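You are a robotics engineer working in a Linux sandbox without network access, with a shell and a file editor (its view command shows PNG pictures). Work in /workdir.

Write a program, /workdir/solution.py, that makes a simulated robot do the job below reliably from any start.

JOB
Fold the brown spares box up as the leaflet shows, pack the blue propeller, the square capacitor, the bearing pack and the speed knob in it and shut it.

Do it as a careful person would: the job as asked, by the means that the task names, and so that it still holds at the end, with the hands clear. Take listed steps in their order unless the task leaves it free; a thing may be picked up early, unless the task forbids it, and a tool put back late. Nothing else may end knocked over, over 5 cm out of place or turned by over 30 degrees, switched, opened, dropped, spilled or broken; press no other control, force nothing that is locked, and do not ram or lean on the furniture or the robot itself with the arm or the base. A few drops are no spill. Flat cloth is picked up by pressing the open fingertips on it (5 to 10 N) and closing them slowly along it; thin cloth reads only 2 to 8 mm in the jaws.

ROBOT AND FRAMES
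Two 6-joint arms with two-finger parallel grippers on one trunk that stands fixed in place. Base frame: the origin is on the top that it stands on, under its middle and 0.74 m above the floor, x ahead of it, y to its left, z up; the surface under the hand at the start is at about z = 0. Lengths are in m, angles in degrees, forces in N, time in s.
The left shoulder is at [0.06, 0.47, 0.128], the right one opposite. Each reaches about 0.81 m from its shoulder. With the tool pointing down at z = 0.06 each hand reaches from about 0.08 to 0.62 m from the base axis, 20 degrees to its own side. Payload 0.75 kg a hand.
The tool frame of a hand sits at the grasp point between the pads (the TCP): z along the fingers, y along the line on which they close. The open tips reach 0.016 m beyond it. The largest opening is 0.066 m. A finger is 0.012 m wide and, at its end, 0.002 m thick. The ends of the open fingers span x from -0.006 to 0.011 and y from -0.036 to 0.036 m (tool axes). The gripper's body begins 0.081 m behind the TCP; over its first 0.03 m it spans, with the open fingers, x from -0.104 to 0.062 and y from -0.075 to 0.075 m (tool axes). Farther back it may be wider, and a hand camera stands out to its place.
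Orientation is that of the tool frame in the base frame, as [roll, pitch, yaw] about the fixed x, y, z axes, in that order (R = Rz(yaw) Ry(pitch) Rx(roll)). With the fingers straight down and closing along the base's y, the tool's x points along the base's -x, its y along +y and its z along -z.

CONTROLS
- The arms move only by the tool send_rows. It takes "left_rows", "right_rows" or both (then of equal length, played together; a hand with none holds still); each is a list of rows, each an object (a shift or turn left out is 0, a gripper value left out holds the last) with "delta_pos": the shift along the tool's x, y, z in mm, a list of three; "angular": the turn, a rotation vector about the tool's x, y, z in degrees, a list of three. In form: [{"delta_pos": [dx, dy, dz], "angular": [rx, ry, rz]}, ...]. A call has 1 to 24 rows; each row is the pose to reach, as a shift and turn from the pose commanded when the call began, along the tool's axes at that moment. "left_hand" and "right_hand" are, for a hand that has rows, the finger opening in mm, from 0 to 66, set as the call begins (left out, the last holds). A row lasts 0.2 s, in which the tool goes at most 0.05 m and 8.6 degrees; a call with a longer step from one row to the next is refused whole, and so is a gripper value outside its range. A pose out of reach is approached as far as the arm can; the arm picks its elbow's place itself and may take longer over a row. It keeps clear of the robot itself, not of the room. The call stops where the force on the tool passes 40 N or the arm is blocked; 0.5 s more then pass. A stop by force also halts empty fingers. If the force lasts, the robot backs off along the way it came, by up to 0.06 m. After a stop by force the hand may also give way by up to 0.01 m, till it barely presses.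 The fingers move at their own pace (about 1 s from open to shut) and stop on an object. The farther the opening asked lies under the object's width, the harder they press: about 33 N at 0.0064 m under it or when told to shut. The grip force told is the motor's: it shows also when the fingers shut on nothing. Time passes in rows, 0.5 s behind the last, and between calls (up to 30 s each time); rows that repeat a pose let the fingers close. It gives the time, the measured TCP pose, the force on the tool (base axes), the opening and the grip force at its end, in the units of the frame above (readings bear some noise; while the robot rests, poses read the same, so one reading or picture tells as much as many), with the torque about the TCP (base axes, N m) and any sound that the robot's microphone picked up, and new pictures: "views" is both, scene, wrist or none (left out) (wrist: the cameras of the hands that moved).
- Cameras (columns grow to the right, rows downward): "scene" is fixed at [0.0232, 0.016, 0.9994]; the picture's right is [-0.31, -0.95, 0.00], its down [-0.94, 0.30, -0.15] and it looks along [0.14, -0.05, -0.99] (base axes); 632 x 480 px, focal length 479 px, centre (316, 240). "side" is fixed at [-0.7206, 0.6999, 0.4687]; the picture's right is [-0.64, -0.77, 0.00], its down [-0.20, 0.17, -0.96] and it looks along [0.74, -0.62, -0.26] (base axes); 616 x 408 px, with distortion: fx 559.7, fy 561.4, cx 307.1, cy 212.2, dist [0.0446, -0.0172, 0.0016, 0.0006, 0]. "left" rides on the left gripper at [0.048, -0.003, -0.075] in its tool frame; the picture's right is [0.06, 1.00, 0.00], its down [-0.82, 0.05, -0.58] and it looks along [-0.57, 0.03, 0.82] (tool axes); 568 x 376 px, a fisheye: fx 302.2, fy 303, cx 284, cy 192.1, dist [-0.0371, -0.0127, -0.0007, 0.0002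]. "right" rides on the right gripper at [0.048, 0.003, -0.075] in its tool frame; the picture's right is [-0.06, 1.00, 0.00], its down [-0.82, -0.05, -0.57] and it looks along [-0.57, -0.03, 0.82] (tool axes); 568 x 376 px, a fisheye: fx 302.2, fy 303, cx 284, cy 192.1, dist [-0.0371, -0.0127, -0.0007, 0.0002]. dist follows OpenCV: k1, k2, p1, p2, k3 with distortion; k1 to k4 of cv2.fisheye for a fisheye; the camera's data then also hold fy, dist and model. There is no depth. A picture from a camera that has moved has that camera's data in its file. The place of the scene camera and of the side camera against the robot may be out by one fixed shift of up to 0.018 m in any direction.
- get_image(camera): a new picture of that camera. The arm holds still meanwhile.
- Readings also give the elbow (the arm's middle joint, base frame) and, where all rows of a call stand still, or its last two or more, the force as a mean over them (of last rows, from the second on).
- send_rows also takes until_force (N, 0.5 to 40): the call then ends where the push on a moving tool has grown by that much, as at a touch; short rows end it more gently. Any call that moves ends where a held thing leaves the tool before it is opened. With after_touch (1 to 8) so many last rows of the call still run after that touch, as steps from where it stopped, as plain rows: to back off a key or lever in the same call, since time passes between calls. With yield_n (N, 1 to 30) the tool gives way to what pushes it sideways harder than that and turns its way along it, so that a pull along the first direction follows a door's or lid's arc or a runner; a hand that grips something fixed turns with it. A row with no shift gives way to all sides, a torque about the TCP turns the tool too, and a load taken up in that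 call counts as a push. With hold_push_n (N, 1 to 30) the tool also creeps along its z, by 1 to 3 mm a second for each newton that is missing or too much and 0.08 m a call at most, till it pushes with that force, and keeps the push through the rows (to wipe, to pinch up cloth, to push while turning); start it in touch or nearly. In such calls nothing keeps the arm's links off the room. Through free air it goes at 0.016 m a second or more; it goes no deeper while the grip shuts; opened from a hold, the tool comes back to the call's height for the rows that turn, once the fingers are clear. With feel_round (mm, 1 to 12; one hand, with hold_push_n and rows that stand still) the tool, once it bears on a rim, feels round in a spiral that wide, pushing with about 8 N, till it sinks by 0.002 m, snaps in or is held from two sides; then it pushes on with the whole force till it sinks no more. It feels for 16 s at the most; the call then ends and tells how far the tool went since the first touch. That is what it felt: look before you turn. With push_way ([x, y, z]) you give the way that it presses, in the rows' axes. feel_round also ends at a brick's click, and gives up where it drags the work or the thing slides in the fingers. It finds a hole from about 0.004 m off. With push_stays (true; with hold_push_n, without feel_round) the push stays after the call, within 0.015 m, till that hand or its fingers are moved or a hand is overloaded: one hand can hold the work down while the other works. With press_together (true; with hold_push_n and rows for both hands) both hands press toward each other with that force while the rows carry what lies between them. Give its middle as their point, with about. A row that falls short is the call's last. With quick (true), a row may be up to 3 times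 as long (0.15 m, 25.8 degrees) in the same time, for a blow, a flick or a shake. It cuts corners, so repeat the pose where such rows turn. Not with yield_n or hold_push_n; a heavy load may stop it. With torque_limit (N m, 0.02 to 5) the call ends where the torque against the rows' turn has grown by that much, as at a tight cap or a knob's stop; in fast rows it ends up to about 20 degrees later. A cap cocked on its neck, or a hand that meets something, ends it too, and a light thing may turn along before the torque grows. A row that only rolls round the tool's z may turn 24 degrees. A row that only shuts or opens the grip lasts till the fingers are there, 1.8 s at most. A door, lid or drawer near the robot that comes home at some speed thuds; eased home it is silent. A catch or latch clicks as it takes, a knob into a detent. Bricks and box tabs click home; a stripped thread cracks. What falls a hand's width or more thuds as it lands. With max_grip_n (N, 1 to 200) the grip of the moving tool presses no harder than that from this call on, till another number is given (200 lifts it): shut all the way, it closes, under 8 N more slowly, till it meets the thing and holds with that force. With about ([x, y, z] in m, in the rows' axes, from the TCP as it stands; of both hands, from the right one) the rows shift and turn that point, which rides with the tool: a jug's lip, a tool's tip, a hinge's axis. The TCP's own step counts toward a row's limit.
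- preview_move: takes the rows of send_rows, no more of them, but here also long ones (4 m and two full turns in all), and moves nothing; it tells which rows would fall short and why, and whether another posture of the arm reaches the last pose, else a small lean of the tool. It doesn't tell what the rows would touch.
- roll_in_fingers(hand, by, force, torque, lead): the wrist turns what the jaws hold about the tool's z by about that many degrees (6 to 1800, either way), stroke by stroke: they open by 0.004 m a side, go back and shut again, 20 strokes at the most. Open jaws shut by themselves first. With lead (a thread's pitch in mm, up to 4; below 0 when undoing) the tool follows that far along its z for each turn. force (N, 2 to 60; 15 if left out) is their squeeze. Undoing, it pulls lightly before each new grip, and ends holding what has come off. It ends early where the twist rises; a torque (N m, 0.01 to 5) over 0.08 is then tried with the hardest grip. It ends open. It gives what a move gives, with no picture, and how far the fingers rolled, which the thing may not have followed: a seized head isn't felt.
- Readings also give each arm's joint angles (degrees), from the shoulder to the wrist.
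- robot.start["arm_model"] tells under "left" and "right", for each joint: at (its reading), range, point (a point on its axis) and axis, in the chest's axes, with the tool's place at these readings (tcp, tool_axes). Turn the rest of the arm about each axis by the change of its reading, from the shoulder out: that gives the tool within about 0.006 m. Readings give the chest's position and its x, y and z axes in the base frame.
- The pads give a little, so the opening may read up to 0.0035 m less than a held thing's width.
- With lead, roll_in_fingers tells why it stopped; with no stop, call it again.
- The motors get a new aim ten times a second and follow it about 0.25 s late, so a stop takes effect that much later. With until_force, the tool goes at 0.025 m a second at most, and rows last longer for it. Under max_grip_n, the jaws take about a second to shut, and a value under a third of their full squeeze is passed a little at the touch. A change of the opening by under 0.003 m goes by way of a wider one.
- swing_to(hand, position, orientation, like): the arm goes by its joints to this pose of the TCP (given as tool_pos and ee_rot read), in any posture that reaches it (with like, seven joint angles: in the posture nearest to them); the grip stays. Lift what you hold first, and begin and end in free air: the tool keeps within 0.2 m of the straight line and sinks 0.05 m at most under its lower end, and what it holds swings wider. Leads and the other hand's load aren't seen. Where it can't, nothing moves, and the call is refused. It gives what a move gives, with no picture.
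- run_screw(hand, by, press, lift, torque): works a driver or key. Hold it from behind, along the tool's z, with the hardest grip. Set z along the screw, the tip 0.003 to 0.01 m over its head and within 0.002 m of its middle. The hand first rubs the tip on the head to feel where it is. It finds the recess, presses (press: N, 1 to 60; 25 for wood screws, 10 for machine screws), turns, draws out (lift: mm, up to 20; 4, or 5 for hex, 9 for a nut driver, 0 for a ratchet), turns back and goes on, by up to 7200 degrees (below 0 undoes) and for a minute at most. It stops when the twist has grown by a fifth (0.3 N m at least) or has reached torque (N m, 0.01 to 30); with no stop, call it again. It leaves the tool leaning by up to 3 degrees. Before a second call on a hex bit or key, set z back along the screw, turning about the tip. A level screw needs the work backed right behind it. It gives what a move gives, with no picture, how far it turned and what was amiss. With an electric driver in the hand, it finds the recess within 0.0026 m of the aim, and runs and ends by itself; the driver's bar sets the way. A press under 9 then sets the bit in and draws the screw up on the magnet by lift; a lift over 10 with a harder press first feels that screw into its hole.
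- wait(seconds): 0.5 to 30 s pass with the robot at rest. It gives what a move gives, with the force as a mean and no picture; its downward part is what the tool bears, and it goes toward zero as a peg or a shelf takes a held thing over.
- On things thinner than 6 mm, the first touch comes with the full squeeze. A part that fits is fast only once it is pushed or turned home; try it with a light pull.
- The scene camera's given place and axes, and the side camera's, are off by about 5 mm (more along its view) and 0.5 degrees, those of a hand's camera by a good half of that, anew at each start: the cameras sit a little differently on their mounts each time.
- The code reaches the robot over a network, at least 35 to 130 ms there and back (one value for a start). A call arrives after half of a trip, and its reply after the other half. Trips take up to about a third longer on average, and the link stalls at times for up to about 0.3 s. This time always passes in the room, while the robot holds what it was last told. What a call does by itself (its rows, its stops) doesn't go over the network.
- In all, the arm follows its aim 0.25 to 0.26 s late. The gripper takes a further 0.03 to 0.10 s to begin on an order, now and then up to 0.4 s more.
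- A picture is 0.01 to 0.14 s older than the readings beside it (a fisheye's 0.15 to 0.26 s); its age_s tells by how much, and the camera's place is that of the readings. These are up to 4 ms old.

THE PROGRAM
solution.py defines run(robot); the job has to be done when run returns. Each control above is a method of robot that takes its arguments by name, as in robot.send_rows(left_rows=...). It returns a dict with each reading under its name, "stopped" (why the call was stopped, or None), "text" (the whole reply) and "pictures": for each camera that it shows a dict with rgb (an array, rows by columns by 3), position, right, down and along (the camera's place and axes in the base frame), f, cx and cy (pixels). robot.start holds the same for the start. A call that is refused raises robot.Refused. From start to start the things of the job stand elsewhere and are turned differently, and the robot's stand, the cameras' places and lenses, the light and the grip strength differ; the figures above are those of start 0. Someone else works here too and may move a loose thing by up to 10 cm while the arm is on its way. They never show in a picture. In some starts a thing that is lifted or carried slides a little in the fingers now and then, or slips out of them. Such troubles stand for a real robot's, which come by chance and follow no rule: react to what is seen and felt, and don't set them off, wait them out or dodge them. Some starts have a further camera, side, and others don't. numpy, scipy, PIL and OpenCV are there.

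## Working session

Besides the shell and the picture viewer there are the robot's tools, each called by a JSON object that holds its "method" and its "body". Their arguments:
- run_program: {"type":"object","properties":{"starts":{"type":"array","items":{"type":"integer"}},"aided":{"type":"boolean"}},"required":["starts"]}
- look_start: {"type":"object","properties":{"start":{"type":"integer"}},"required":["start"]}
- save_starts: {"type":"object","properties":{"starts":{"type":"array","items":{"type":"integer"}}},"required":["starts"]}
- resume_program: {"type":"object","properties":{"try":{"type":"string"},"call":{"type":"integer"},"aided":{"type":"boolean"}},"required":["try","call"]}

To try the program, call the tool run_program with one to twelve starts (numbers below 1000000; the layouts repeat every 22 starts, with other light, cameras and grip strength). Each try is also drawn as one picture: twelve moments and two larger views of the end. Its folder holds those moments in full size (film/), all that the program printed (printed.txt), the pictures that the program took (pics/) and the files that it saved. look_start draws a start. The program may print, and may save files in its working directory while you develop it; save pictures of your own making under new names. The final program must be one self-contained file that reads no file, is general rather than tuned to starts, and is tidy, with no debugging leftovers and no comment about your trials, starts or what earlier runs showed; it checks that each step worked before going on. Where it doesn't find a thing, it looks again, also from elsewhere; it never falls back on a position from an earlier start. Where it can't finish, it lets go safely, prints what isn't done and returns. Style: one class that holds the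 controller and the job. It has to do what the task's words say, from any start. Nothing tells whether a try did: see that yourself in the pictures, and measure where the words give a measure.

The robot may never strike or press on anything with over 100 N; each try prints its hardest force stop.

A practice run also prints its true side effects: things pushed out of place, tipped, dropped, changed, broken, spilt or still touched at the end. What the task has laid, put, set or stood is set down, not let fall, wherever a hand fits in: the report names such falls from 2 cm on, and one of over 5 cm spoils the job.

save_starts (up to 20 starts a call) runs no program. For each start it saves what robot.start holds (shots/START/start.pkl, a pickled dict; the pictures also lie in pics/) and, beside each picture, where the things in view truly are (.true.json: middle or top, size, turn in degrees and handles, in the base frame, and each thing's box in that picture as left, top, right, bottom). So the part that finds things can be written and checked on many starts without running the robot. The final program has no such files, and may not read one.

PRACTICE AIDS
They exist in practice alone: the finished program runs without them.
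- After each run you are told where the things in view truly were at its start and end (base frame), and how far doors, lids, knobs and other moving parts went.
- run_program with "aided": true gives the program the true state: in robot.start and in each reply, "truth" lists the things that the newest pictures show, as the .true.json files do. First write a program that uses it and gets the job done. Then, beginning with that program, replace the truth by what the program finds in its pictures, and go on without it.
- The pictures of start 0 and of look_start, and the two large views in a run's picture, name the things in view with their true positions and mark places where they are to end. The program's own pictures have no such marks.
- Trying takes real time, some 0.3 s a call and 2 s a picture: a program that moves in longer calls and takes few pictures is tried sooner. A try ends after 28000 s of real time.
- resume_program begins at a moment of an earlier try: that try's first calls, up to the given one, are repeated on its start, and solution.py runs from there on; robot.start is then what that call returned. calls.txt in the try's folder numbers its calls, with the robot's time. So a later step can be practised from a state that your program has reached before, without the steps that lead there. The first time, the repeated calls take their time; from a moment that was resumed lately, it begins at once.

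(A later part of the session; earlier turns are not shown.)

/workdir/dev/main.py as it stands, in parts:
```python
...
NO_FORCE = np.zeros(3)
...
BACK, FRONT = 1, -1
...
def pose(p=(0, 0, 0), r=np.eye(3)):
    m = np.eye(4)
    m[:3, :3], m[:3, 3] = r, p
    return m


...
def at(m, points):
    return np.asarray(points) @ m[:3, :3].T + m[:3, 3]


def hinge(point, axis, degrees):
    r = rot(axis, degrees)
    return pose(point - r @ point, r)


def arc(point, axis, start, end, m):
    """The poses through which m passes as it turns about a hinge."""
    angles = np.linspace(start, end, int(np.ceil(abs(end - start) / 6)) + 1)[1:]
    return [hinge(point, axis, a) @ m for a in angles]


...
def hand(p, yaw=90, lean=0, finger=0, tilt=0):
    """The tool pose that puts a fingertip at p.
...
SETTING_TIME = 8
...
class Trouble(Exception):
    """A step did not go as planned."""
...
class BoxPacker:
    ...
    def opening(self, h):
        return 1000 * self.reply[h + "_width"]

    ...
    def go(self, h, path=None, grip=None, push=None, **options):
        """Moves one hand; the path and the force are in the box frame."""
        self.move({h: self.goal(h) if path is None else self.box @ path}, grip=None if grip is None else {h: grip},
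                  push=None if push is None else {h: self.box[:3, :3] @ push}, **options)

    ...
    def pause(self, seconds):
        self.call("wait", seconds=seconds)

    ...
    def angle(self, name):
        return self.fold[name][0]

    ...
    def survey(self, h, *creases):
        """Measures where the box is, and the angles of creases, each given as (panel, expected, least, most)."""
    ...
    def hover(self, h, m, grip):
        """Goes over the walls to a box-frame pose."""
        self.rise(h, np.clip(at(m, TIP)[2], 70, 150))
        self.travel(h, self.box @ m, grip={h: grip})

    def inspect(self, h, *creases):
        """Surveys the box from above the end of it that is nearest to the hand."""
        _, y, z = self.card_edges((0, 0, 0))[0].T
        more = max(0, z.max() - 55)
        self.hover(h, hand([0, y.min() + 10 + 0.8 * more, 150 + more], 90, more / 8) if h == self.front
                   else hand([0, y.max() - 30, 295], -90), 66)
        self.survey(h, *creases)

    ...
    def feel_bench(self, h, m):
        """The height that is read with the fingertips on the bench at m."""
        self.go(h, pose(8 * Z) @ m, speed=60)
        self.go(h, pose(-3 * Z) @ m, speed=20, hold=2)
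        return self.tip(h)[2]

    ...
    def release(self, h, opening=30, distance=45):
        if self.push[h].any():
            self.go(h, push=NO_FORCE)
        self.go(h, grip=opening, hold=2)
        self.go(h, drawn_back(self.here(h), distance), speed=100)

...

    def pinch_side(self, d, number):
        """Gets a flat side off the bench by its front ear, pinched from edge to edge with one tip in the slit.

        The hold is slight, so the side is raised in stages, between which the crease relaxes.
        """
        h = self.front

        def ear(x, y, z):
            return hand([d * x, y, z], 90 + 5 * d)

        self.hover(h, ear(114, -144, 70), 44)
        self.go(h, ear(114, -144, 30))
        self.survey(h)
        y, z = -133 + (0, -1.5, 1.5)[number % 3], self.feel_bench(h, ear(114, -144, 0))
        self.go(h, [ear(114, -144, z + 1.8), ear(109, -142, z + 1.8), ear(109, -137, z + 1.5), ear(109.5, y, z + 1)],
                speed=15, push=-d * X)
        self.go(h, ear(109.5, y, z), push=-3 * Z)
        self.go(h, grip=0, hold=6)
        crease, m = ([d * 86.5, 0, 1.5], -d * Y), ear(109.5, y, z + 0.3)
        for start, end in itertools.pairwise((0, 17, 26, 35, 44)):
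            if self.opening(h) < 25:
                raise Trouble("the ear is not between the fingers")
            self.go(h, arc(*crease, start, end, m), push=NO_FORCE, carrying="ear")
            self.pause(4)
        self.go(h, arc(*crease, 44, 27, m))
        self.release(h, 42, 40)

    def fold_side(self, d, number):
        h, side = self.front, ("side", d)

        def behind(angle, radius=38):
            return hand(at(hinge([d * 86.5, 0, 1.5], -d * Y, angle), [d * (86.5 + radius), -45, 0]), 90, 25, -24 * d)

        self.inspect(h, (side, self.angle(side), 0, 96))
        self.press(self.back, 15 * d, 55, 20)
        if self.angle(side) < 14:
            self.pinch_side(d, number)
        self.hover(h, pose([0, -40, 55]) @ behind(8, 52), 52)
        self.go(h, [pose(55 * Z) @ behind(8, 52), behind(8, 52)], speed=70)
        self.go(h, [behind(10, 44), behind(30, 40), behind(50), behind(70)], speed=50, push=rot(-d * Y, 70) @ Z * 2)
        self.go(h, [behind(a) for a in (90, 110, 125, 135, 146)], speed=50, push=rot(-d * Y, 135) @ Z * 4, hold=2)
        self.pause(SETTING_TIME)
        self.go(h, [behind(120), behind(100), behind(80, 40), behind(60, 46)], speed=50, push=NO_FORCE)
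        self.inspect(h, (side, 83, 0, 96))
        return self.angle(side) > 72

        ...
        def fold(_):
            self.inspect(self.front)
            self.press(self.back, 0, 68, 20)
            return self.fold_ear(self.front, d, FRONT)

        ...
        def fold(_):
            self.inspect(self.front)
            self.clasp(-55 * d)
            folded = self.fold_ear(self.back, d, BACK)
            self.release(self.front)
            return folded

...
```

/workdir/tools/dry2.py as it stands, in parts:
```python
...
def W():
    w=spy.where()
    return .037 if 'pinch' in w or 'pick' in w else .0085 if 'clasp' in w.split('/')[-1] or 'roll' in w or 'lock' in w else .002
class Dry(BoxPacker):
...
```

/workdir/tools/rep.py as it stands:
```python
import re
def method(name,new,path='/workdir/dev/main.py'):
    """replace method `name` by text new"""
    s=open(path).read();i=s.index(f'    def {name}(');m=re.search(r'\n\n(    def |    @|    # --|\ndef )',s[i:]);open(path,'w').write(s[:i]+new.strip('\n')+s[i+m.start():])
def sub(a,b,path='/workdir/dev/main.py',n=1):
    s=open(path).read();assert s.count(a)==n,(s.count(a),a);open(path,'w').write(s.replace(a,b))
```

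```bash
cd /workdir && cat > /tmp/e4.py <<'E'
from rep import *
method('pinch_side','''
    def raise_ear(self, d, number):
        """Bends a flat front ear off the bench, pinched from edge to edge with one fingertip in the slit."""
        def pinch(x, y, z):
            return hand([d * x, y, z], 90 + 5 * d)

        h, ear = self.front, ("ear", d, FRONT)
        self.hover(h, pinch(114, -144, 70), 44)
        self.go(h, pinch(114, -144, 30))
        self.survey(h)
        y, z = -133 + (0, 1.5, -1.5)[number % 3], self.feel_bench(h, pinch(114, -144, 0))
        self.go(h, [pinch(114, -144, z + 1.8), pinch(109, -142, z + 1.8), pinch(109, -137, z + 1.5), pinch(109.5, y, z + 1)],
                speed=15, push=-d * X)
        self.go(h, pinch(109.5, y, z), push=-3 * Z)
        self.grip_ear()
        path = [pinch(*at(hinge([0, -75.7, 1.5], -X, angle), [109.5, y, z])) for angle in (8, 16, 24, 32, 42)]
        self.go(h, path, speed=30, push=NO_FORCE, carrying="ear")
        self.pause(SETTING_TIME)
        self.go(h, path[2], speed=30, carrying="ear")
        self.go(h, grip=56, hold=2)
        self.fold[ear][0] = 23

    def grip_ear(self):
        self.go(self.front, grip=0, hold=6)
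        if self.opening(self.front) < 25:
            raise Trouble("the ear is not between the fingers")

    def raise_side(self, d):
        """Turns a flat side off the bench by its raised ear, with the outer finger slanting under the ear's edge."""
        h, m, crease = self.front, hand([d * 110, -110, 8], 90, tilt=13 * d), ([d * 86.5, 0, 1.5], -d * Y)
        self.hover(h, pose(62 * Z) @ m, 56)
        self.go(h, m, speed=60)
        self.grip_ear()
        self.go(h, arc(*crease, 0, 46, m), spin=10, carrying="ear")
        self.pause(SETTING_TIME)
        self.go(h, arc(*crease, 46, 27, m))
        self.release(h, 56, 40)
''')
sub('''        if self.angle(side) < 14:
            self.pinch_side(d, number)
''','''        if self.angle(side) < 14:
            if not self.angle(("ear", d, FRONT)):
                self.raise_ear(d, number)
            self.raise_side(d)
''')
sub('''        self.inspect(h, (side, 83, 0, 96))
''','''        self.inspect(h, (side, 83, 0, 96), (("ear", d, FRONT), 5, 0, 30))
''')
E
tools/py /tmp/e4.py; sed -i "s/return .037 if 'pinch' in w or/return .037 if 'grip_ear' in w or/" tools/dry2.py; python3 tools/dry2.py 3 3 2 7 | cut -c1-160; tools/m "3,4,load='104_start134',watch=['raise_side']"
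```

```text
# 2 t 159 pics 0
# 7 t 158 pics 0
```

{"method": "resume_program", "body": {"try": "104_start134", "call": 227, "aided": true}}

```text
start 134: the program ran to its end; ended at 816 s after 336 calls; force stops 0; side effects: spares box is still touched; picture: runs/109_start134/film.png
truly, at the start (base frame, m): brown spares box middle [0.233, -0.007, 0.002], turned -15.0 degrees; blue propeller middle [0.119, -0.202, 0.011], turned 91.0 degrees; brown spares box inside top [0.233, -0.006, 0.003], turned -15.0 degrees; square capacitor middle [0.235, -0.353, 0.009], turned -11.0 degrees; bearing pack middle [0.166, -0.294, 0.009], turned 126.0 degrees; speed knob middle [0.279, -0.294, 0.009], turned 113.0 degrees; brown spares box lid flap middle [0.307, 0.278, 0.002], turned to 0.0 degrees (shut 90.0, open 0.0); brown spares box inner wall middle [0.193, -0.16, 0.002], turned to -0.0 degrees (shut 90.0, open 0.0); brown spares box right front ear middle [0.313, -0.137, 0.002], turned to -0.0 degrees (shut 90.0, open 0.0); brown spares box wall top middle [0.2, -0.134, 0.002], turned to -0.0 degrees (shut 90.0, open 0.0); brown spares box front wall middle [0.206, -0.107, 0.002], turned to -0.0 degrees (shut 90.0, open 0.0); brown spares box lid middle [0.283, 0.188, 0.002], turned to -0.0 degrees (shut 90.0, open 0.0); brown spares box right lid wing middle [0.381, 0.165, 0.002], turned to 0.0 degrees (shut 90.0, open 0.0); brown spares box right side middle [0.34, -0.035, 0.002], turned to 0.0 degrees (shut 90.0, open 0.0); brown spares box left lid wing middle [0.187, 0.216, 0.002], turned to 0.0 degrees (shut 90.0, open 0.0); brown spares box left front ear middle [0.099, -0.081, 0.002], turned to -0.0 degrees (shut 90.0, open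 0.0)
truly, at the end (base frame, m): brown spares box middle [0.195, -0.026, 0.001], turned 7.0 degrees; blue propeller middle [0.37, -0.283, 0.01], turned 90.0 degrees; brown spares box inside top [0.195, -0.025, 0.003], turned 7.0 degrees; square capacitor middle [0.235, -0.353, 0.009], turned -11.0 degrees; bearing pack middle [0.166, -0.294, 0.009], turned 126.0 degrees; speed knob middle [0.279, -0.294, 0.009], turned 113.0 degrees; brown spares box back wall middle [0.182, 0.076, 0.002], turned to 0.3 degrees (shut 90.0, open 0.0); brown spares box right back ear middle [0.273, 0.087, 0.025], turned to -0.9 degrees (shut 90.0, open 0.0); brown spares box left back ear middle [0.092, 0.064, 0.025], turned to -0.9 degrees (shut 90.0, open 0.0); brown spares box right side middle [0.286, -0.015, 0.025], turned to 78.1 degrees (shut 90.0, open 0.0); brown spares box left side middle [0.105, -0.038, 0.025], turned to 80.6 degrees (shut 90.0, open 0.0); brown spares box lid middle [0.17, 0.173, 0.002], turned to -0.2 degrees (shut 90.0, open 0.0); brown spares box right front ear middle [0.267, -0.091, 0.031], turned to 94.3 degrees (shut 90.0, open 0.0); brown spares box right lid wing middle [0.269, 0.189, 0.002], turned to 0.0 degrees (shut 90.0, open 0.0); brown spares box left front ear middle [0.143, -0.107, 0.03], turned to 94.6 degrees (shut 90.0, open 0.0); brown spares box inner wall middle [0.215, -0.183, 0.002], turned to 0.7 degrees (shut 90.0, open 0.0)
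truly, parts that move: brown spares box lid flap turns from 90 (shut) to 0 (open) degrees: 0 at the start, 0 to 0 on the way, -0 at the end; brown spares box inner wall turns from 90 (shut) to 0 (open) degrees: -0 at the start, -0 to 2.4 on the way, 0.7 at the end; brown spares box right front ear turns from 90 (shut) to 0 (open) degrees: -0 at the start, -1.8 to 158.5 on the way, 94.3 at the end; brown spares box wall top turns from 90 (shut) to 0 (open) degrees: -0 at the start, -0.3 to 1.9 on the way, 0.1 at the end; brown spares box front wall turns from 90 (shut) to 0 (open) degrees: -0 at the start, -5.5 to 0.4 on the way, -0 at the end; brown spares box lid turns from 90 (shut) to 0 (open) degrees: -0 at the start, -0.3 to -0 on the way, -0.2 at the end; brown spares box right lid wing turns from 90 (shut) to 0 (open) degrees: 0 at the start, 0 to 0.1 on the way, 0 at the end; brown spares box right side turns from 90 (shut) to 0 (open) degrees: 0 at the start, 0 to 135.6 on the way, 78.1 at the end
```

```bash
cd /workdir && cp dev/main_v7.py solution.py; cut -c1-170 runs/109*/out.txt
```

```text
232 survey [97 97] side1~-0 err [ 2.4 -2.2 -1. ] 
234 anchor left [ 1.7 -2.9  1.4] 0.8s old_sides:1057/fold_side:1025/press:950/hover:937/travel:446
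242 survey [93 97] err [ 2.8 -2.  -0.9] 
244 bench z 0.1
   TEXT 248 ['stopped in row 10 (right hand): the held thing left the tool; the commanded pose is now th'] fold_sides:1057/fold_side:1028/raise_ear:996 [-0.3, 0.6, 3.3] [
Trying again, because the ear has slipped out [fold_sides:1057/fold_side:1028/raise_ear:996].
252 anchor left [ 0.2 -1.3  3.1] 0.8s fold_sides:1057/let_go:454
256 anchor right [1.4 1.5 6.7] 0.9s fold_sides:1057/let_go:454
262 survey [97 97] side1~0 err [ 2.5 -2.2 -1. ] 
272 survey [89 97] err [ 2.7 -2.2 -0.9] fFE=4
274 bench z 0.2
281 paused tip [ 106.3 -118.3   35.6] d [-3.2 -0.3 -2.2] w 37.8 F7 err [ 1.5 -1.9 -1.6] fFE=40 fS=8
289 raise_side:1011 tip [ 110.2 -109.9    7.8] d [ 0.2  0.1 -0.2] w 56.3 F4 err [ 1.3 -1.8 -1.8] fFE=20 fS=1
293 raise_side:1013 tip [  99.6 -110.4   21.3] d [ 1.5 -0.4 -1.6] w 40.9 F8 err [ 1.9 -1.5 -1.5] fS=47
296 paused tip [  98.9 -111.1   21.2] d [ 0.8 -1.1 -1.7] w 40.9 F7 err [ 2.2 -1.3 -1.2] 
299 raise_side:1015 tip [ 104.3 -111.3   16.7] d [-0.2 -1.3 -1.3] w 40.9 F5 err [ 2.3 -1.3 -1.3] fS=28
310 paused tip [ 52.3 -45.6  30.6] d [20.5 -0.6  6.6] w 54.6 F14 err [ 4.5 -1.  -0.4] fS=100
317 survey [96 97] side1~61 ear1-1~18 err [ 2.6 -2.3 -0.9] fS=58
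322 survey [97 97] side1~60 err [ 2.5 -2.1 -1. ] 
335 paused tip [ 48.  -43.5  32.5] d [16.2  1.5  8.5] w 53.8 F13 err [ 3.5 -2.9 -0.8] tilt1 fFE=13 FW=-4 fS=112
342 survey [95 97] side1~68 ear1-1~16 err [ 2.3 -2.1 -1. ] FW=-0 fS=65
347 survey [96 97] side1~67 err [ 2.1 -1.9 -1. ] 
360 paused tip [ 36.8 -44.7  25.2] d [5.  0.3 1.2] w 53.2 F9 err [ 3.9 -3.1 -0.5] fFE=-2 fS=136
367 survey [95 98] side1~80 ear1-1~7 err [ 2.7 -2.2 -0.9] fS=78
372 survey [95 98] side-1~0 err [ 2.7 -2.  -0.9] 
383 survey [87 98] err [ 2.7 -1.7 -1.1] 
385 bench z 0.1
   TEXT 389 ['stopped in row 10 (right hand): the held thing left the tool; the commanded pose is now th'] fold_sides:1057/fold_side:1028/raise_ear:996 [-0.1, 0.1, 3.5] [
Trying again, because the ear has slipped out [fold_sides:1057/fold_side:1028/raise_ear:996].
403 survey [93 97] side-1~2 err [ 2.9 -2.  -0.9] fFE=7
413 survey [83 97] err [ 2.7 -2.  -1. ] nFE=6
415 bench z -0.1
422 paused tip [-109.1 -119.5   35.5] d [ 0.4 -1.2 -2.1] w 36.4 F7 err [ 4.2 -1.1 -0.1] tilt1 nFE=40 nS=6
430 raise_side:1011 tip [-111.3 -110.1    9.2] d [-1.3 -0.1  1.2] w 55.4 F2 err [ 4.2 -1.1 -0. ] nFE=20 nS=2
434 raise_side:1013 tip [-101.3 -110.5   22.8] d [-3.2 -0.5 -0.2] w 40.9 F7 err [ 4.1 -1.1 -0.1] nS=47
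437 paused tip [-101.1 -110.4   22.8] d [-3.  -0.4 -0.1] w 40.9 F5 err [ 4.  -1.1 -0.1] 
440 raise_side:1015 tip [-107.5 -110.7   17.8] d [-3.  -0.7 -0.1] w 40.9 F4 err [ 4.  -1.1 -0.1] nS=28
451 paused tip [-48.5 -42.9  24. ] d [-16.7   2.1  -0. ] w 54.6 F14 err [-5.4 -3.9 -3.8] nS=96
458 survey [95 98] side-1~54 ear-1-1~20 err [ 2.6 -2.2 -1. ] nS=54
463 survey [96 98] side-1~53 err [ 2.9 -2.2 -1. ] 
476 paused tip [-50.9 -41.7  26.5] d [-19.1   3.3   2.5] w 55.2 F16 err [-0.6 -3.6 -2. ] tilt1 FW=-3 nFE=16 nS=104
483 survey [97 98] side-1~60 ear-1-1~16 err [ 3.1 -2.1 -0.9] FW=-0 nS=60
488 survey [97 98] side-1~60 err [ 3.1 -2.2 -0.9] 
501 paused tip [-37.4 -41.2  24.8] d [-5.5  3.8  0.8] w 53.8 F10 err [ 2.  -3.2 -1.9] nFE=-4 nBE=-5 nS=137
508 survey [96 98] side-1~80 ear-1-1~4 err [ 3.  -2.2 -0.9] nBE=-1 nS=80
== 3 fold the sides up @508 t=724 real=331
513 survey [96 98] err [ 3.1 -2.1 -0.9] 
522 card? the ear w 2.2
526 paused tip [ 69.8 -32.7  31.3] d [-2.8  2.7 -1.7] w 2.2 F3 err [ 4.  -3.2 -0.8] fFE=158 fS=88
527 card? the ear w 2.0
535 survey [96 98] ear1-1~92 err [ 2.6 -2.1 -1. ] fFE=94 fS=78
540 survey [96 98] err [ 2.7 -2.3 -1. ] 
550 card? the ear w 2.2
554 paused tip [-73.  -35.4  31.7] d [-0.4 -0.1 -1.3] w 2.2 F5 err [ 2.6 -2.1 -1.2] nFE=159 nS=88
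555 card? the ear w 2.0
563 survey [96 98] ear-1-1~92 err [ 2.9 -2.2 -1. ] nFE=95 nS=81
== 4 fold the front ears in @563 t=816 real=400
```

```bash
cd /workdir && cp dev/main_v7.py dev/main.py && cat > /tmp/e5.py <<'E'
from rep import *
sub('itertools.pairwise((0, 17, 26, 35, 44))','itertools.pairwise((0, 13, 16, 19, 22, 26, 30, 34, 39, 44))')
E
tools/py /tmp/e5.py; tools/m "3,3,load='104_start134'"
```

```text
(no output)
```

{"method": "resume_program", "body": {"try": "104_start134", "call": 227, "aided": true}}

```text
start 134: the program ran to its end; ended at 781 s after 335 calls; force stops 0; side effects: spares box is still touched; picture: runs/110_start134/film.png
truly, at the start (base frame, m): brown spares box middle [0.233, -0.007, 0.002], turned -15.0 degrees; blue propeller middle [0.119, -0.202, 0.011], turned 91.0 degrees; brown spares box inside top [0.233, -0.006, 0.003], turned -15.0 degrees; square capacitor middle [0.235, -0.353, 0.009], turned -11.0 degrees; bearing pack middle [0.166, -0.294, 0.009], turned 126.0 degrees; speed knob middle [0.279, -0.294, 0.009], turned 113.0 degrees; brown spares box lid flap middle [0.307, 0.278, 0.002], turned to 0.0 degrees (shut 90.0, open 0.0); brown spares box inner wall middle [0.193, -0.16, 0.002], turned to -0.0 degrees (shut 90.0, open 0.0); brown spares box right front ear middle [0.313, -0.137, 0.002], turned to -0.0 degrees (shut 90.0, open 0.0); brown spares box wall top middle [0.2, -0.134, 0.002], turned to -0.0 degrees (shut 90.0, open 0.0); brown spares box front wall middle [0.206, -0.107, 0.002], turned to -0.0 degrees (shut 90.0, open 0.0); brown spares box lid middle [0.283, 0.188, 0.002], turned to -0.0 degrees (shut 90.0, open 0.0); brown spares box right lid wing middle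 [0.381, 0.165, 0.002], turned to 0.0 degrees (shut 90.0, open 0.0); brown spares box right side middle [0.34, -0.035, 0.002], turned to 0.0 degrees (shut 90.0, open 0.0); brown spares box left lid wing middle [0.187, 0.216, 0.002], turned to 0.0 degrees (shut 90.0, open 0.0); brown spares box left front ear middle [0.099, -0.081, 0.002], turned to -0.0 degrees (shut 90.0, open 0.0)
truly, at the end (base frame, m): brown spares box middle [0.19, -0.019, 0.001], turned 7.0 degrees; blue propeller middle [0.37, -0.283, 0.01], turned 90.0 degrees; brown spares box inside top [0.19, -0.017, 0.003], turned 7.0 degrees; square capacitor middle [0.235, -0.353, 0.009], turned -11.0 degrees; bearing pack middle [0.166, -0.294, 0.009], turned 126.0 degrees; speed knob middle [0.279, -0.294, 0.009], turned 113.0 degrees; brown spares box back wall middle [0.177, 0.084, 0.002], turned to 0.2 degrees (shut 90.0, open 0.0); brown spares box left back ear middle [0.088, 0.072, 0.025], turned to -0.7 degrees (shut 90.0, open 0.0); brown spares box left side middle [0.102, -0.03, 0.025], turned to 82.6 degrees (shut 90.0, open 0.0); brown spares box right back ear middle [0.267, 0.095, 0.025], turned to -0.6 degrees (shut 90.0, open 0.0); brown spares box right side middle [0.28, -0.007, 0.025], turned to 81.3 degrees (shut 90.0, open 0.0); brown spares box lid middle [0.165, 0.181, 0.002], turned to -0.2 degrees (shut 90.0, open 0.0); brown spares box inner wall middle [0.211, -0.175, 0.002], turned to 0.2 degrees (shut 90.0, open 0.0); brown spares box left lid wing middle [0.065, 0.171, 0.002], turned to 0.1 degrees (shut 90.0, open 0.0); brown spares box front wall middle [0.204, -0.121, 0.002], turned to -0.0 degrees (shut 90.0, open 0.0); brown spares box wall top middle [0.207,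 -0.148, 0.002], turned to -0.2 degrees (shut 90.0, open 0.0)
truly, parts that move: brown spares box lid flap turns from 90 (shut) to 0 (open) degrees: 0 at the start, 0 to 0 on the way, -0 at the end; brown spares box inner wall turns from 90 (shut) to 0 (open) degrees: -0 at the start, -0 to 0.4 on the way, 0.2 at the end; brown spares box right front ear turns from 90 (shut) to 0 (open) degrees: -0 at the start, -7.5 to 2.9 on the way, -0.8 at the end; brown spares box wall top turns from 90 (shut) to 0 (open) degrees: -0 at the start, -0.3 to -0 on the way, -0.2 at the end; brown spares box front wall turns from 90 (shut) to 0 (open) degrees: -0 at the start, -0 to 0.6 on the way, -0 at the end; brown spares box lid turns from 90 (shut) to 0 (open) degrees: -0 at the start, -0.3 to -0 on the way, -0.2 at the end; brown spares box right lid wing turns from 90 (shut) to 0 (open) degrees: 0 at the start, 0 to 0.1 on the way, 0.1 at the end; brown spares box right side turns from 90 (shut) to 0 (open) degrees: 0 at the start, 0 to 138.1 on the way, 81.3 at the end
```

```bash
cd /workdir && cp dev/main_v7.py solution.py; grep -vE "anchor|TEXT|bench" runs/110*/out.txt | sed 's/err \[[^]]*\]//' | cut -c1-120
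```

```text
232 survey [97 97] side1~0  
242 survey [93 97]  
251 paused tip [ 107.9 -132.5    5.7] d [-1.3  0.5  0. ] w 36.1 F6  fS=12
255 paused tip [ 101.8 -130.8    5.2] d [-7.1  2.2 -1.7] w 8.4 F5  fS=0
Trying again, because the ear is not between the fingers [fold_sides:1045/fold_side:1017/pinch_side:1002].
270 survey [97 97] side1~0  
280 survey [93 97]  
289 paused tip [ 107.4 -133.3    5.5] d [-1.8  1.2  0.1] w 35.6 F6  fS=12
293 paused tip [ 107.5 -133.6    6.4] d [-1.5  0.9 -0.2] w 35.3 F7  
297 paused tip [ 107.5 -134.     6.7] d [-1.2  0.5 -1.1] w 35.3 F6  fS=16
Trying again, because the ear has slipped out [fold_sides:1045/fold_side:1017/pinch_side:1003].
312 survey [97 97] side1~2  fS=2
322 survey [93 97]  
331 paused tip [ 108.4 -130.     5. ] d [-0.7  1.5 -0.8] w 37.8 F6  fS=15
335 paused tip [ 108.2 -130.3    6. ] d [-0.7  1.2 -0.9] w 37.5 F6  fS=18
339 paused tip [ 107.8 -130.3    7.6] d [-0.7  1.2 -0.5] w 37.5 F8  fS=21
343 paused tip [ 107.3 -130.3    8.8] d [-0.9  1.2 -0.4] w 37.5 F8  fS=23
347 paused tip [ 106.9 -130.6   10.5] d [-0.6  0.9 -0.3] w 37.2 F7  fS=27
351 paused tip [ 106.1 -130.9   11.8] d [-0.7  0.6 -0.3] w 37.0 F6  fS=30
355 paused tip [ 104.9 -131.1   13.9] d [-1.1  0.4  0.3] w 37.0 F8  fFE=3 fS=33
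359 paused tip [ 104.4 -131.5   14.8] d [-0.5 -0.  -0.5] w 36.7 F3  fS=36
Trying again, because the ear has slipped out [fold_sides:1045/fold_side:1017/pinch_side:1003].
374 survey [97 97] side1~13  fS=14
384 survey [93 97]  fFE=-0
393 paused tip [ 108.  -130.8    5.1] d [-1.2  2.2 -0.4] w 37.5 F7  fS=26
397 paused tip [ 107.8 -131.1    6.8] d [-1.1  1.9  0.1] w 37.5 F7  fS=30
401 paused tip [ 107.8 -131.1    7.5] d [-0.8  1.9 -0.4] w 37.5 F7  fS=33
405 paused tip [ 107.4 -131.4    8.6] d [-0.9  1.6 -0.4] w 37.5 F6  fS=36
409 paused tip [ 107.2 -131.5   10.1] d [-0.5  1.5 -0.4] w 37.2 F7  fS=39
413 paused tip [ 106.1 -131.6   11.6] d [-0.9  1.4 -0.3] w 37.2 F7  fS=43
417 paused tip [ 105.1 -131.8   13.2] d [-1.2  1.2 -0.2] w 37.2 F6  fS=47
421 paused tip [ 103.7 -132.    15.2] d [-1.5  1.   0.1] w 37.0 F2  fS=52
425 paused tip [ 103.1 -132.5   16.1] d [-0.8  0.5 -0.5] w 37.0 F2  fS=56
437 paused tip [ 34.3 -43.9  27.1] d [2.5 1.1 3.1] w 53.2 F8  fFE=-8 fS=138 fBE=-7
444 survey [97 97] side1~83  fS=82 fBE=-1
449 survey [96 97] side-1~0  
460 survey [94 98]  
469 paused tip [-109.7 -132.3    6.1] d [-0.6  0.7  0.4] w 35.8 F4  nS=13
473 paused tip [-109.9 -132.3    6.7] d [-1.   0.7 -0.1] w 35.6 F6  
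477 paused tip [-109.3 -132.3    8.3] d [-0.7  0.7  0.3] w 35.6 F5  nS=17
Trying again, because the ear has slipped out [fold_sides:1045/fold_side:1017/pinch_side:1003].
492 survey [97 98] side-1~4  fFE=-1 nS=4
502 survey [94 98]  
511 paused tip [-110.6 -134.5    5.8] d [-1.4  0.   0.1] w 34.2 F4  nS=16
515 paused tip [-110.5 -134.6    7.3] d [-1.7 -0.1  0.4] w 34.2 F3  
519 paused tip [-110.2 -134.9    8.2] d [-1.7 -0.4  0.2] w 33.9 F4  nS=21
523 paused tip [-109.6 -134.9    9.5] d [-1.4 -0.4  0.3] w 33.9 F6  
527 paused tip [-109.3 -134.9   10.6] d [-1.7 -0.4 -0. ] w 33.9 F5  nS=27
531 paused tip [-108.4 -135.1   12.1] d [-1.5 -0.6 -0.1] w 33.9 F6  nS=30
535 paused tip [-107.5 -135.1   13.7] d [-1.3 -0.6  0.2] w 33.6 F6  nFE=3 nS=34
539 paused tip [-106.1 -135.    15.5] d [-1.1 -0.5  0.3] w 33.6 F7  nS=39
543 paused tip [-104.9 -135.3   16.9] d [-1.1 -0.8  0.2] w 33.6 F6  nS=43
555 paused tip [-36.8 -42.4  25.4] d [-4.9  2.6  1.4] w 53.2 F10  nFE=-11 nBE=-11 nS=140
562 survey [97 97] side-1~83  nBE=-1 nS=83
== 3 fold the sides up @562 t=781 real=403
```

```bash
cd /workdir && cp dev/main_v7.py dev/main.py; tools/m "3,2,load='104_start134',extra=pinch2(-133,0,side=5)"
```

```text
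(no output)
```

{"method": "resume_program", "body": {"try": "104_start134", "call": 227, "aided": true}}

```text
start 134: the program ran to its end; ended at 387 s after 56 calls; force stops 0; side effects: spares box is still touched; picture: runs/111_start134/film.png
truly, at the start (base frame, m): brown spares box middle [0.233, -0.007, 0.002], turned -15.0 degrees; blue propeller middle [0.119, -0.202, 0.011], turned 91.0 degrees; brown spares box inside top [0.233, -0.006, 0.003], turned -15.0 degrees; square capacitor middle [0.235, -0.353, 0.009], turned -11.0 degrees; bearing pack middle [0.166, -0.294, 0.009], turned 126.0 degrees; speed knob middle [0.279, -0.294, 0.009], turned 113.0 degrees; brown spares box lid flap middle [0.307, 0.278, 0.002], turned to 0.0 degrees (shut 90.0, open 0.0); brown spares box inner wall middle [0.193, -0.16, 0.002], turned to -0.0 degrees (shut 90.0, open 0.0); brown spares box right front ear middle [0.313, -0.137, 0.002], turned to -0.0 degrees (shut 90.0, open 0.0); brown spares box wall top middle [0.2, -0.134, 0.002], turned to -0.0 degrees (shut 90.0, open 0.0); brown spares box front wall middle [0.206, -0.107, 0.002], turned to -0.0 degrees (shut 90.0, open 0.0); brown spares box lid middle [0.283, 0.188, 0.002], turned to -0.0 degrees (shut 90.0, open 0.0); brown spares box right lid wing middle [0.381, 0.165, 0.002], turned to 0.0 degrees (shut 90.0, open 0.0); brown spares box right side middle [0.34, -0.035, 0.002], turned to 0.0 degrees (shut 90.0, open 0.0); brown spares box left lid wing middle [0.187, 0.216, 0.002], turned to 0.0 degrees (shut 90.0, open 0.0); brown spares box left front ear middle [0.099, -0.081, 0.002], turned to -0.0 degrees (shut 90.0, open 0.0)
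truly, at the end (base frame, m): brown spares box middle [0.187, -0.04, 0.002], turned 3.0 degrees; blue propeller middle [0.37, -0.283, 0.01], turned 90.0 degrees; brown spares box inside top [0.187, -0.038, 0.003], turned 3.0 degrees; square capacitor middle [0.235, -0.353, 0.009], turned -11.0 degrees; bearing pack middle [0.166, -0.294, 0.009], turned 126.0 degrees; speed knob middle [0.279, -0.294, 0.009], turned 113.0 degrees; brown spares box back wall middle [0.182, 0.063, 0.002], turned to 0.0 degrees (shut 90.0, open 0.0); brown spares box left front ear middle [0.081, -0.15, 0.002], turned to 1.0 degrees (shut 90.0, open 0.0); brown spares box wall top middle [0.193, -0.17, 0.002], turned to 0.0 degrees (shut 90.0, open 0.0); brown spares box inner wall middle [0.194, -0.197, 0.002], turned to 0.3 degrees (shut 90.0, open 0.0); brown spares box front wall middle [0.192, -0.143, 0.002], turned to -0.0 degrees (shut 90.0, open 0.0); brown spares box left back ear middle [0.072, 0.058, 0.002], turned to 0.2 degrees (shut 90.0, open 0.0); brown spares box left side middle [0.076, -0.045, 0.002], turned to 0.1 degrees (shut 90.0, open 0.0); brown spares box right back ear middle [0.293, 0.068, 0.002], turned to 0.1 degrees (shut 90.0, open 0.0); brown spares box right side middle [0.297, -0.035, 0.002], turned to 2.0 degrees (shut 90.0, open 0.0); brown spares box lid middle [0.178, 0.161, 0.002], turned to -0.0 degrees (shut 90.0, open 0.0)
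truly, parts that move: brown spares box lid flap turns from 90 (shut) to 0 (open) degrees: 0 at the start, 0 to 0 on the way, -0 at the end; brown spares box inner wall turns from 90 (shut) to 0 (open) degrees: -0 at the start, -0 to 0.4 on the way, 0.3 at the end; brown spares box right front ear turns from 90 (shut) to 0 (open) degrees: -0 at the start, -0 to 1.5 on the way, 1 at the end; brown spares box wall top turns from 90 (shut) to 0 (open) degrees: -0 at the start, -0.3 to -0 on the way, 0 at the end; brown spares box front wall turns from 90 (shut) to 0 (open) degrees: -0 at the start, -0 to 0.2 on the way, -0 at the end; brown spares box lid turns from 90 (shut) to 0 (open) degrees: -0 at the start, -0.2 to -0 on the way, -0 at the end; brown spares box right lid wing turns from 90 (shut) to 0 (open) degrees: 0 at the start, 0 to 0.1 on the way, 0.1 at the end; brown spares box right side turns from 90 (shut) to 0 (open) degrees: 0 at the start, 0 to 15.4 on the way, 2 at the end
```

```bash
cd /workdir && cp dev/main_v7.py solution.py; grep -hE "RES|FAIL" runs/111*/out.txt
```

```text
RES d1 y-133 tilt0 tip[ 108.8 -132.4   -0.1] w36.1 G20.0 -> w35.6 15.4 SLIP rest 1.9
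RES d-1 y-133 tilt0 tip[-111.3 -131.1    0.2] w36.7 G20.4 -> w0.0 0.1 SLIP rest 0.1
```

```bash
cd /workdir; cat runs/08[126]*/printed.txt runs/098*/printed.txt runs/103*/printed.txt | cut -c1-90 | sort | uniq -c | sort -rn; grep -h Trying runs/079*/out.txt runs/080*/out.txt | cut -d'[' -f1 | sort | uniq -c | sort -rn
```

```text
     27 Trying again, because the ear has slipped out.
      7 Trying again, because the blue propeller is not between the fingers.
      7 Trying again, because a pose was out of reach.
      6 Trying again, because there is no room to put the blue propeller aside.
      4 Trying again, because the ear is not between the fingers.
      3 Trying again, because the square capacitor is not between the fingers.
      3 Trying again, because the square capacitor has moved.
      3 Trying again, because the speed knob is not between the fingers.
      3 Trying again, because stopped in row 5 (right hand): the force on the tool passed its limi
      3 Trying again, because stopped in row 10 (right hand): the held thing left the tool; the co
      2 Trying again, because the rolled front wall is not between the fingers.
      2 Trying again, because stopped in row 8 (left hand): the held thing left the tool; the comm
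      2 Trying again, because stopped in row 7 (right hand): the held thing left the tool; the com
      2 Trying again, because stopped in row 6 (right hand): the held thing left the tool; the com
      1 Trying again, because the speed knob has moved.
      1 Trying again, because the lid does not go down.
      1 Trying again, because the blue propeller has slipped out.
      1 Trying again, because the bearing pack has slipped out.
      1 Trying again, because stopped in row 9 (right hand): the held thing left the tool; the com
      1 Trying again, because stopped in row 8 (right hand): the held thing left the tool; the com
      1 Trying again, because stopped in row 7 (left hand): the held thing left the tool; the comm
      1 Trying again, because stopped in row 6 (left hand): the held thing left the tool; the comm
      1 Trying again, because stopped in row 5 (left hand): the held thing left the tool; the comm
      1 Trying again, because stopped in row 5 (left hand): the force on the tool passed its limit
      1 Trying again, because stopped in row 4 (right hand): the force on the tool passed its limi
      1 Trying again, because stopped in row 11 (left hand): the held thing left the tool; the com
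      1 Trying again, because stopped in row 10 (left hand): the held thing left the tool; the com
      1 Trying again, because stopped in row 1 (right hand): the force on the tool passed its limi
      1 Stopped, because the square capacitor is not in sight. Not done: make room for it; slide i
      1 Stopped, because the lid does not stay shut. Not done: shut the lid; take the hands away.
      1 Stopped, because the blue propeller could not be put aside. Not done: make room for it; sl
      1 Stopped, because the bearing pack is not in the box. Not done: pack the spares; shut the l
      4 Trying again, because the blue propeller is not between the fingers 
      2 Trying again, because stopped in row 9 (right hand): the held thing left the tool; 
      2 Trying again, because stopped in row 9 (left hand): the held thing left the tool;  
      2 Trying again, because stopped in row 8 (left hand): the held thing left the tool;  
      1 Trying again, because the square capacitor has moved 
      1 Trying again, because the speed knob is not between the fingers 
      1 Trying again, because the ear is not between the fingers 
      1 Trying again, because the blue propeller has slipped out 
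      1 Trying again, because the bearing pack has slipped out 
      1 Trying again, because the bearing pack has moved 
      1 Trying again, because stopped in row 7 (right hand): the held thing left the tool; 
      1 Trying again, because stopped in row 6 (left hand): the held thing left the tool;  
      1 Trying again, because stopped in row 4 (left hand): the held thing left the tool;  
      1 Trying again, because stopped in row 11 (left hand): the held thing left the tool; 
      1 Trying again, because stopped in row 10 (right hand): the held thing left the tool 
      1 Trying again, because stopped in row 10 (left hand): the held thing left the tool; 
```

```bash
cd /workdir && cmp solution.py dev/main.py && cmp dev/main.py dev/main_v7.py && echo same && wc -l solution.py && python3 -c "import ast;ast.parse(open('solution.py').read())" && grep -n -E "open\(|truth|pickle|imwrite|\.save" solution.py; cat tools/fin; cat tools/stops
```

```text
same
1428 solution.py
#!/usr/bin/env python3
# tools/fin BATCH : contents before shutting + last scene picture for each run -> view/a.png
import sys,glob,cv2,numpy as np,os
T=[]
for r in sorted(glob.glob(f'/workdir/runs/{sys.argv[1]}_*')):
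    fs=sorted(glob.glob(r+'/pics/*.png'),key=lambda f:int(os.path.basename(f).split('_')[0]))
    a=cv2.resize(cv2.imread(fs[-7])[0:300,110:450],(272,240),interpolation=cv2.INTER_AREA)
    b=cv2.resize(cv2.imread(fs[-4])[0:300,110:450],(272,240),interpolation=cv2.INTER_AREA)
    t=np.hstack([a,b]);cv2.putText(t,r.split('start')[-1],(3,18),0,.7,(0,0,255),2);T.append(t)
while len(T)%3: T.append(0*T[0])
cv2.imwrite('/workdir/view/a.png',np.vstack([np.hstack(T[i:i+3]) for i in range(0,len(T),3)]))
#!/usr/bin/env python3
# tools/stops RUN : shows the calls before each let_go pair (retry) in an unaided run
import sys,re,glob
L=[l.split() for l in open(glob.glob(f'/workdir/runs/{sys.argv[1]}')[0]+'/calls.txt')];T=[float(l[1]) for l in L];D=[b-a for a,b in zip([0]+T,T)]
s=''.join({'send_rows':'a' if 1.25<d<1.85 else 'r','swing_to':'s','get_image':'g','wait':'w','preview_move':'p'}[l[3]] for l,d in zip(L,D))
for m in re.finditer('aa[ar]?saa[ar]?s',s):
    i=m.start();print(i,f't={T[i]}:',' '.join(f'{D[k]:.1f}{L[k][3][:2]}' for k in range(i-16,i)))
```

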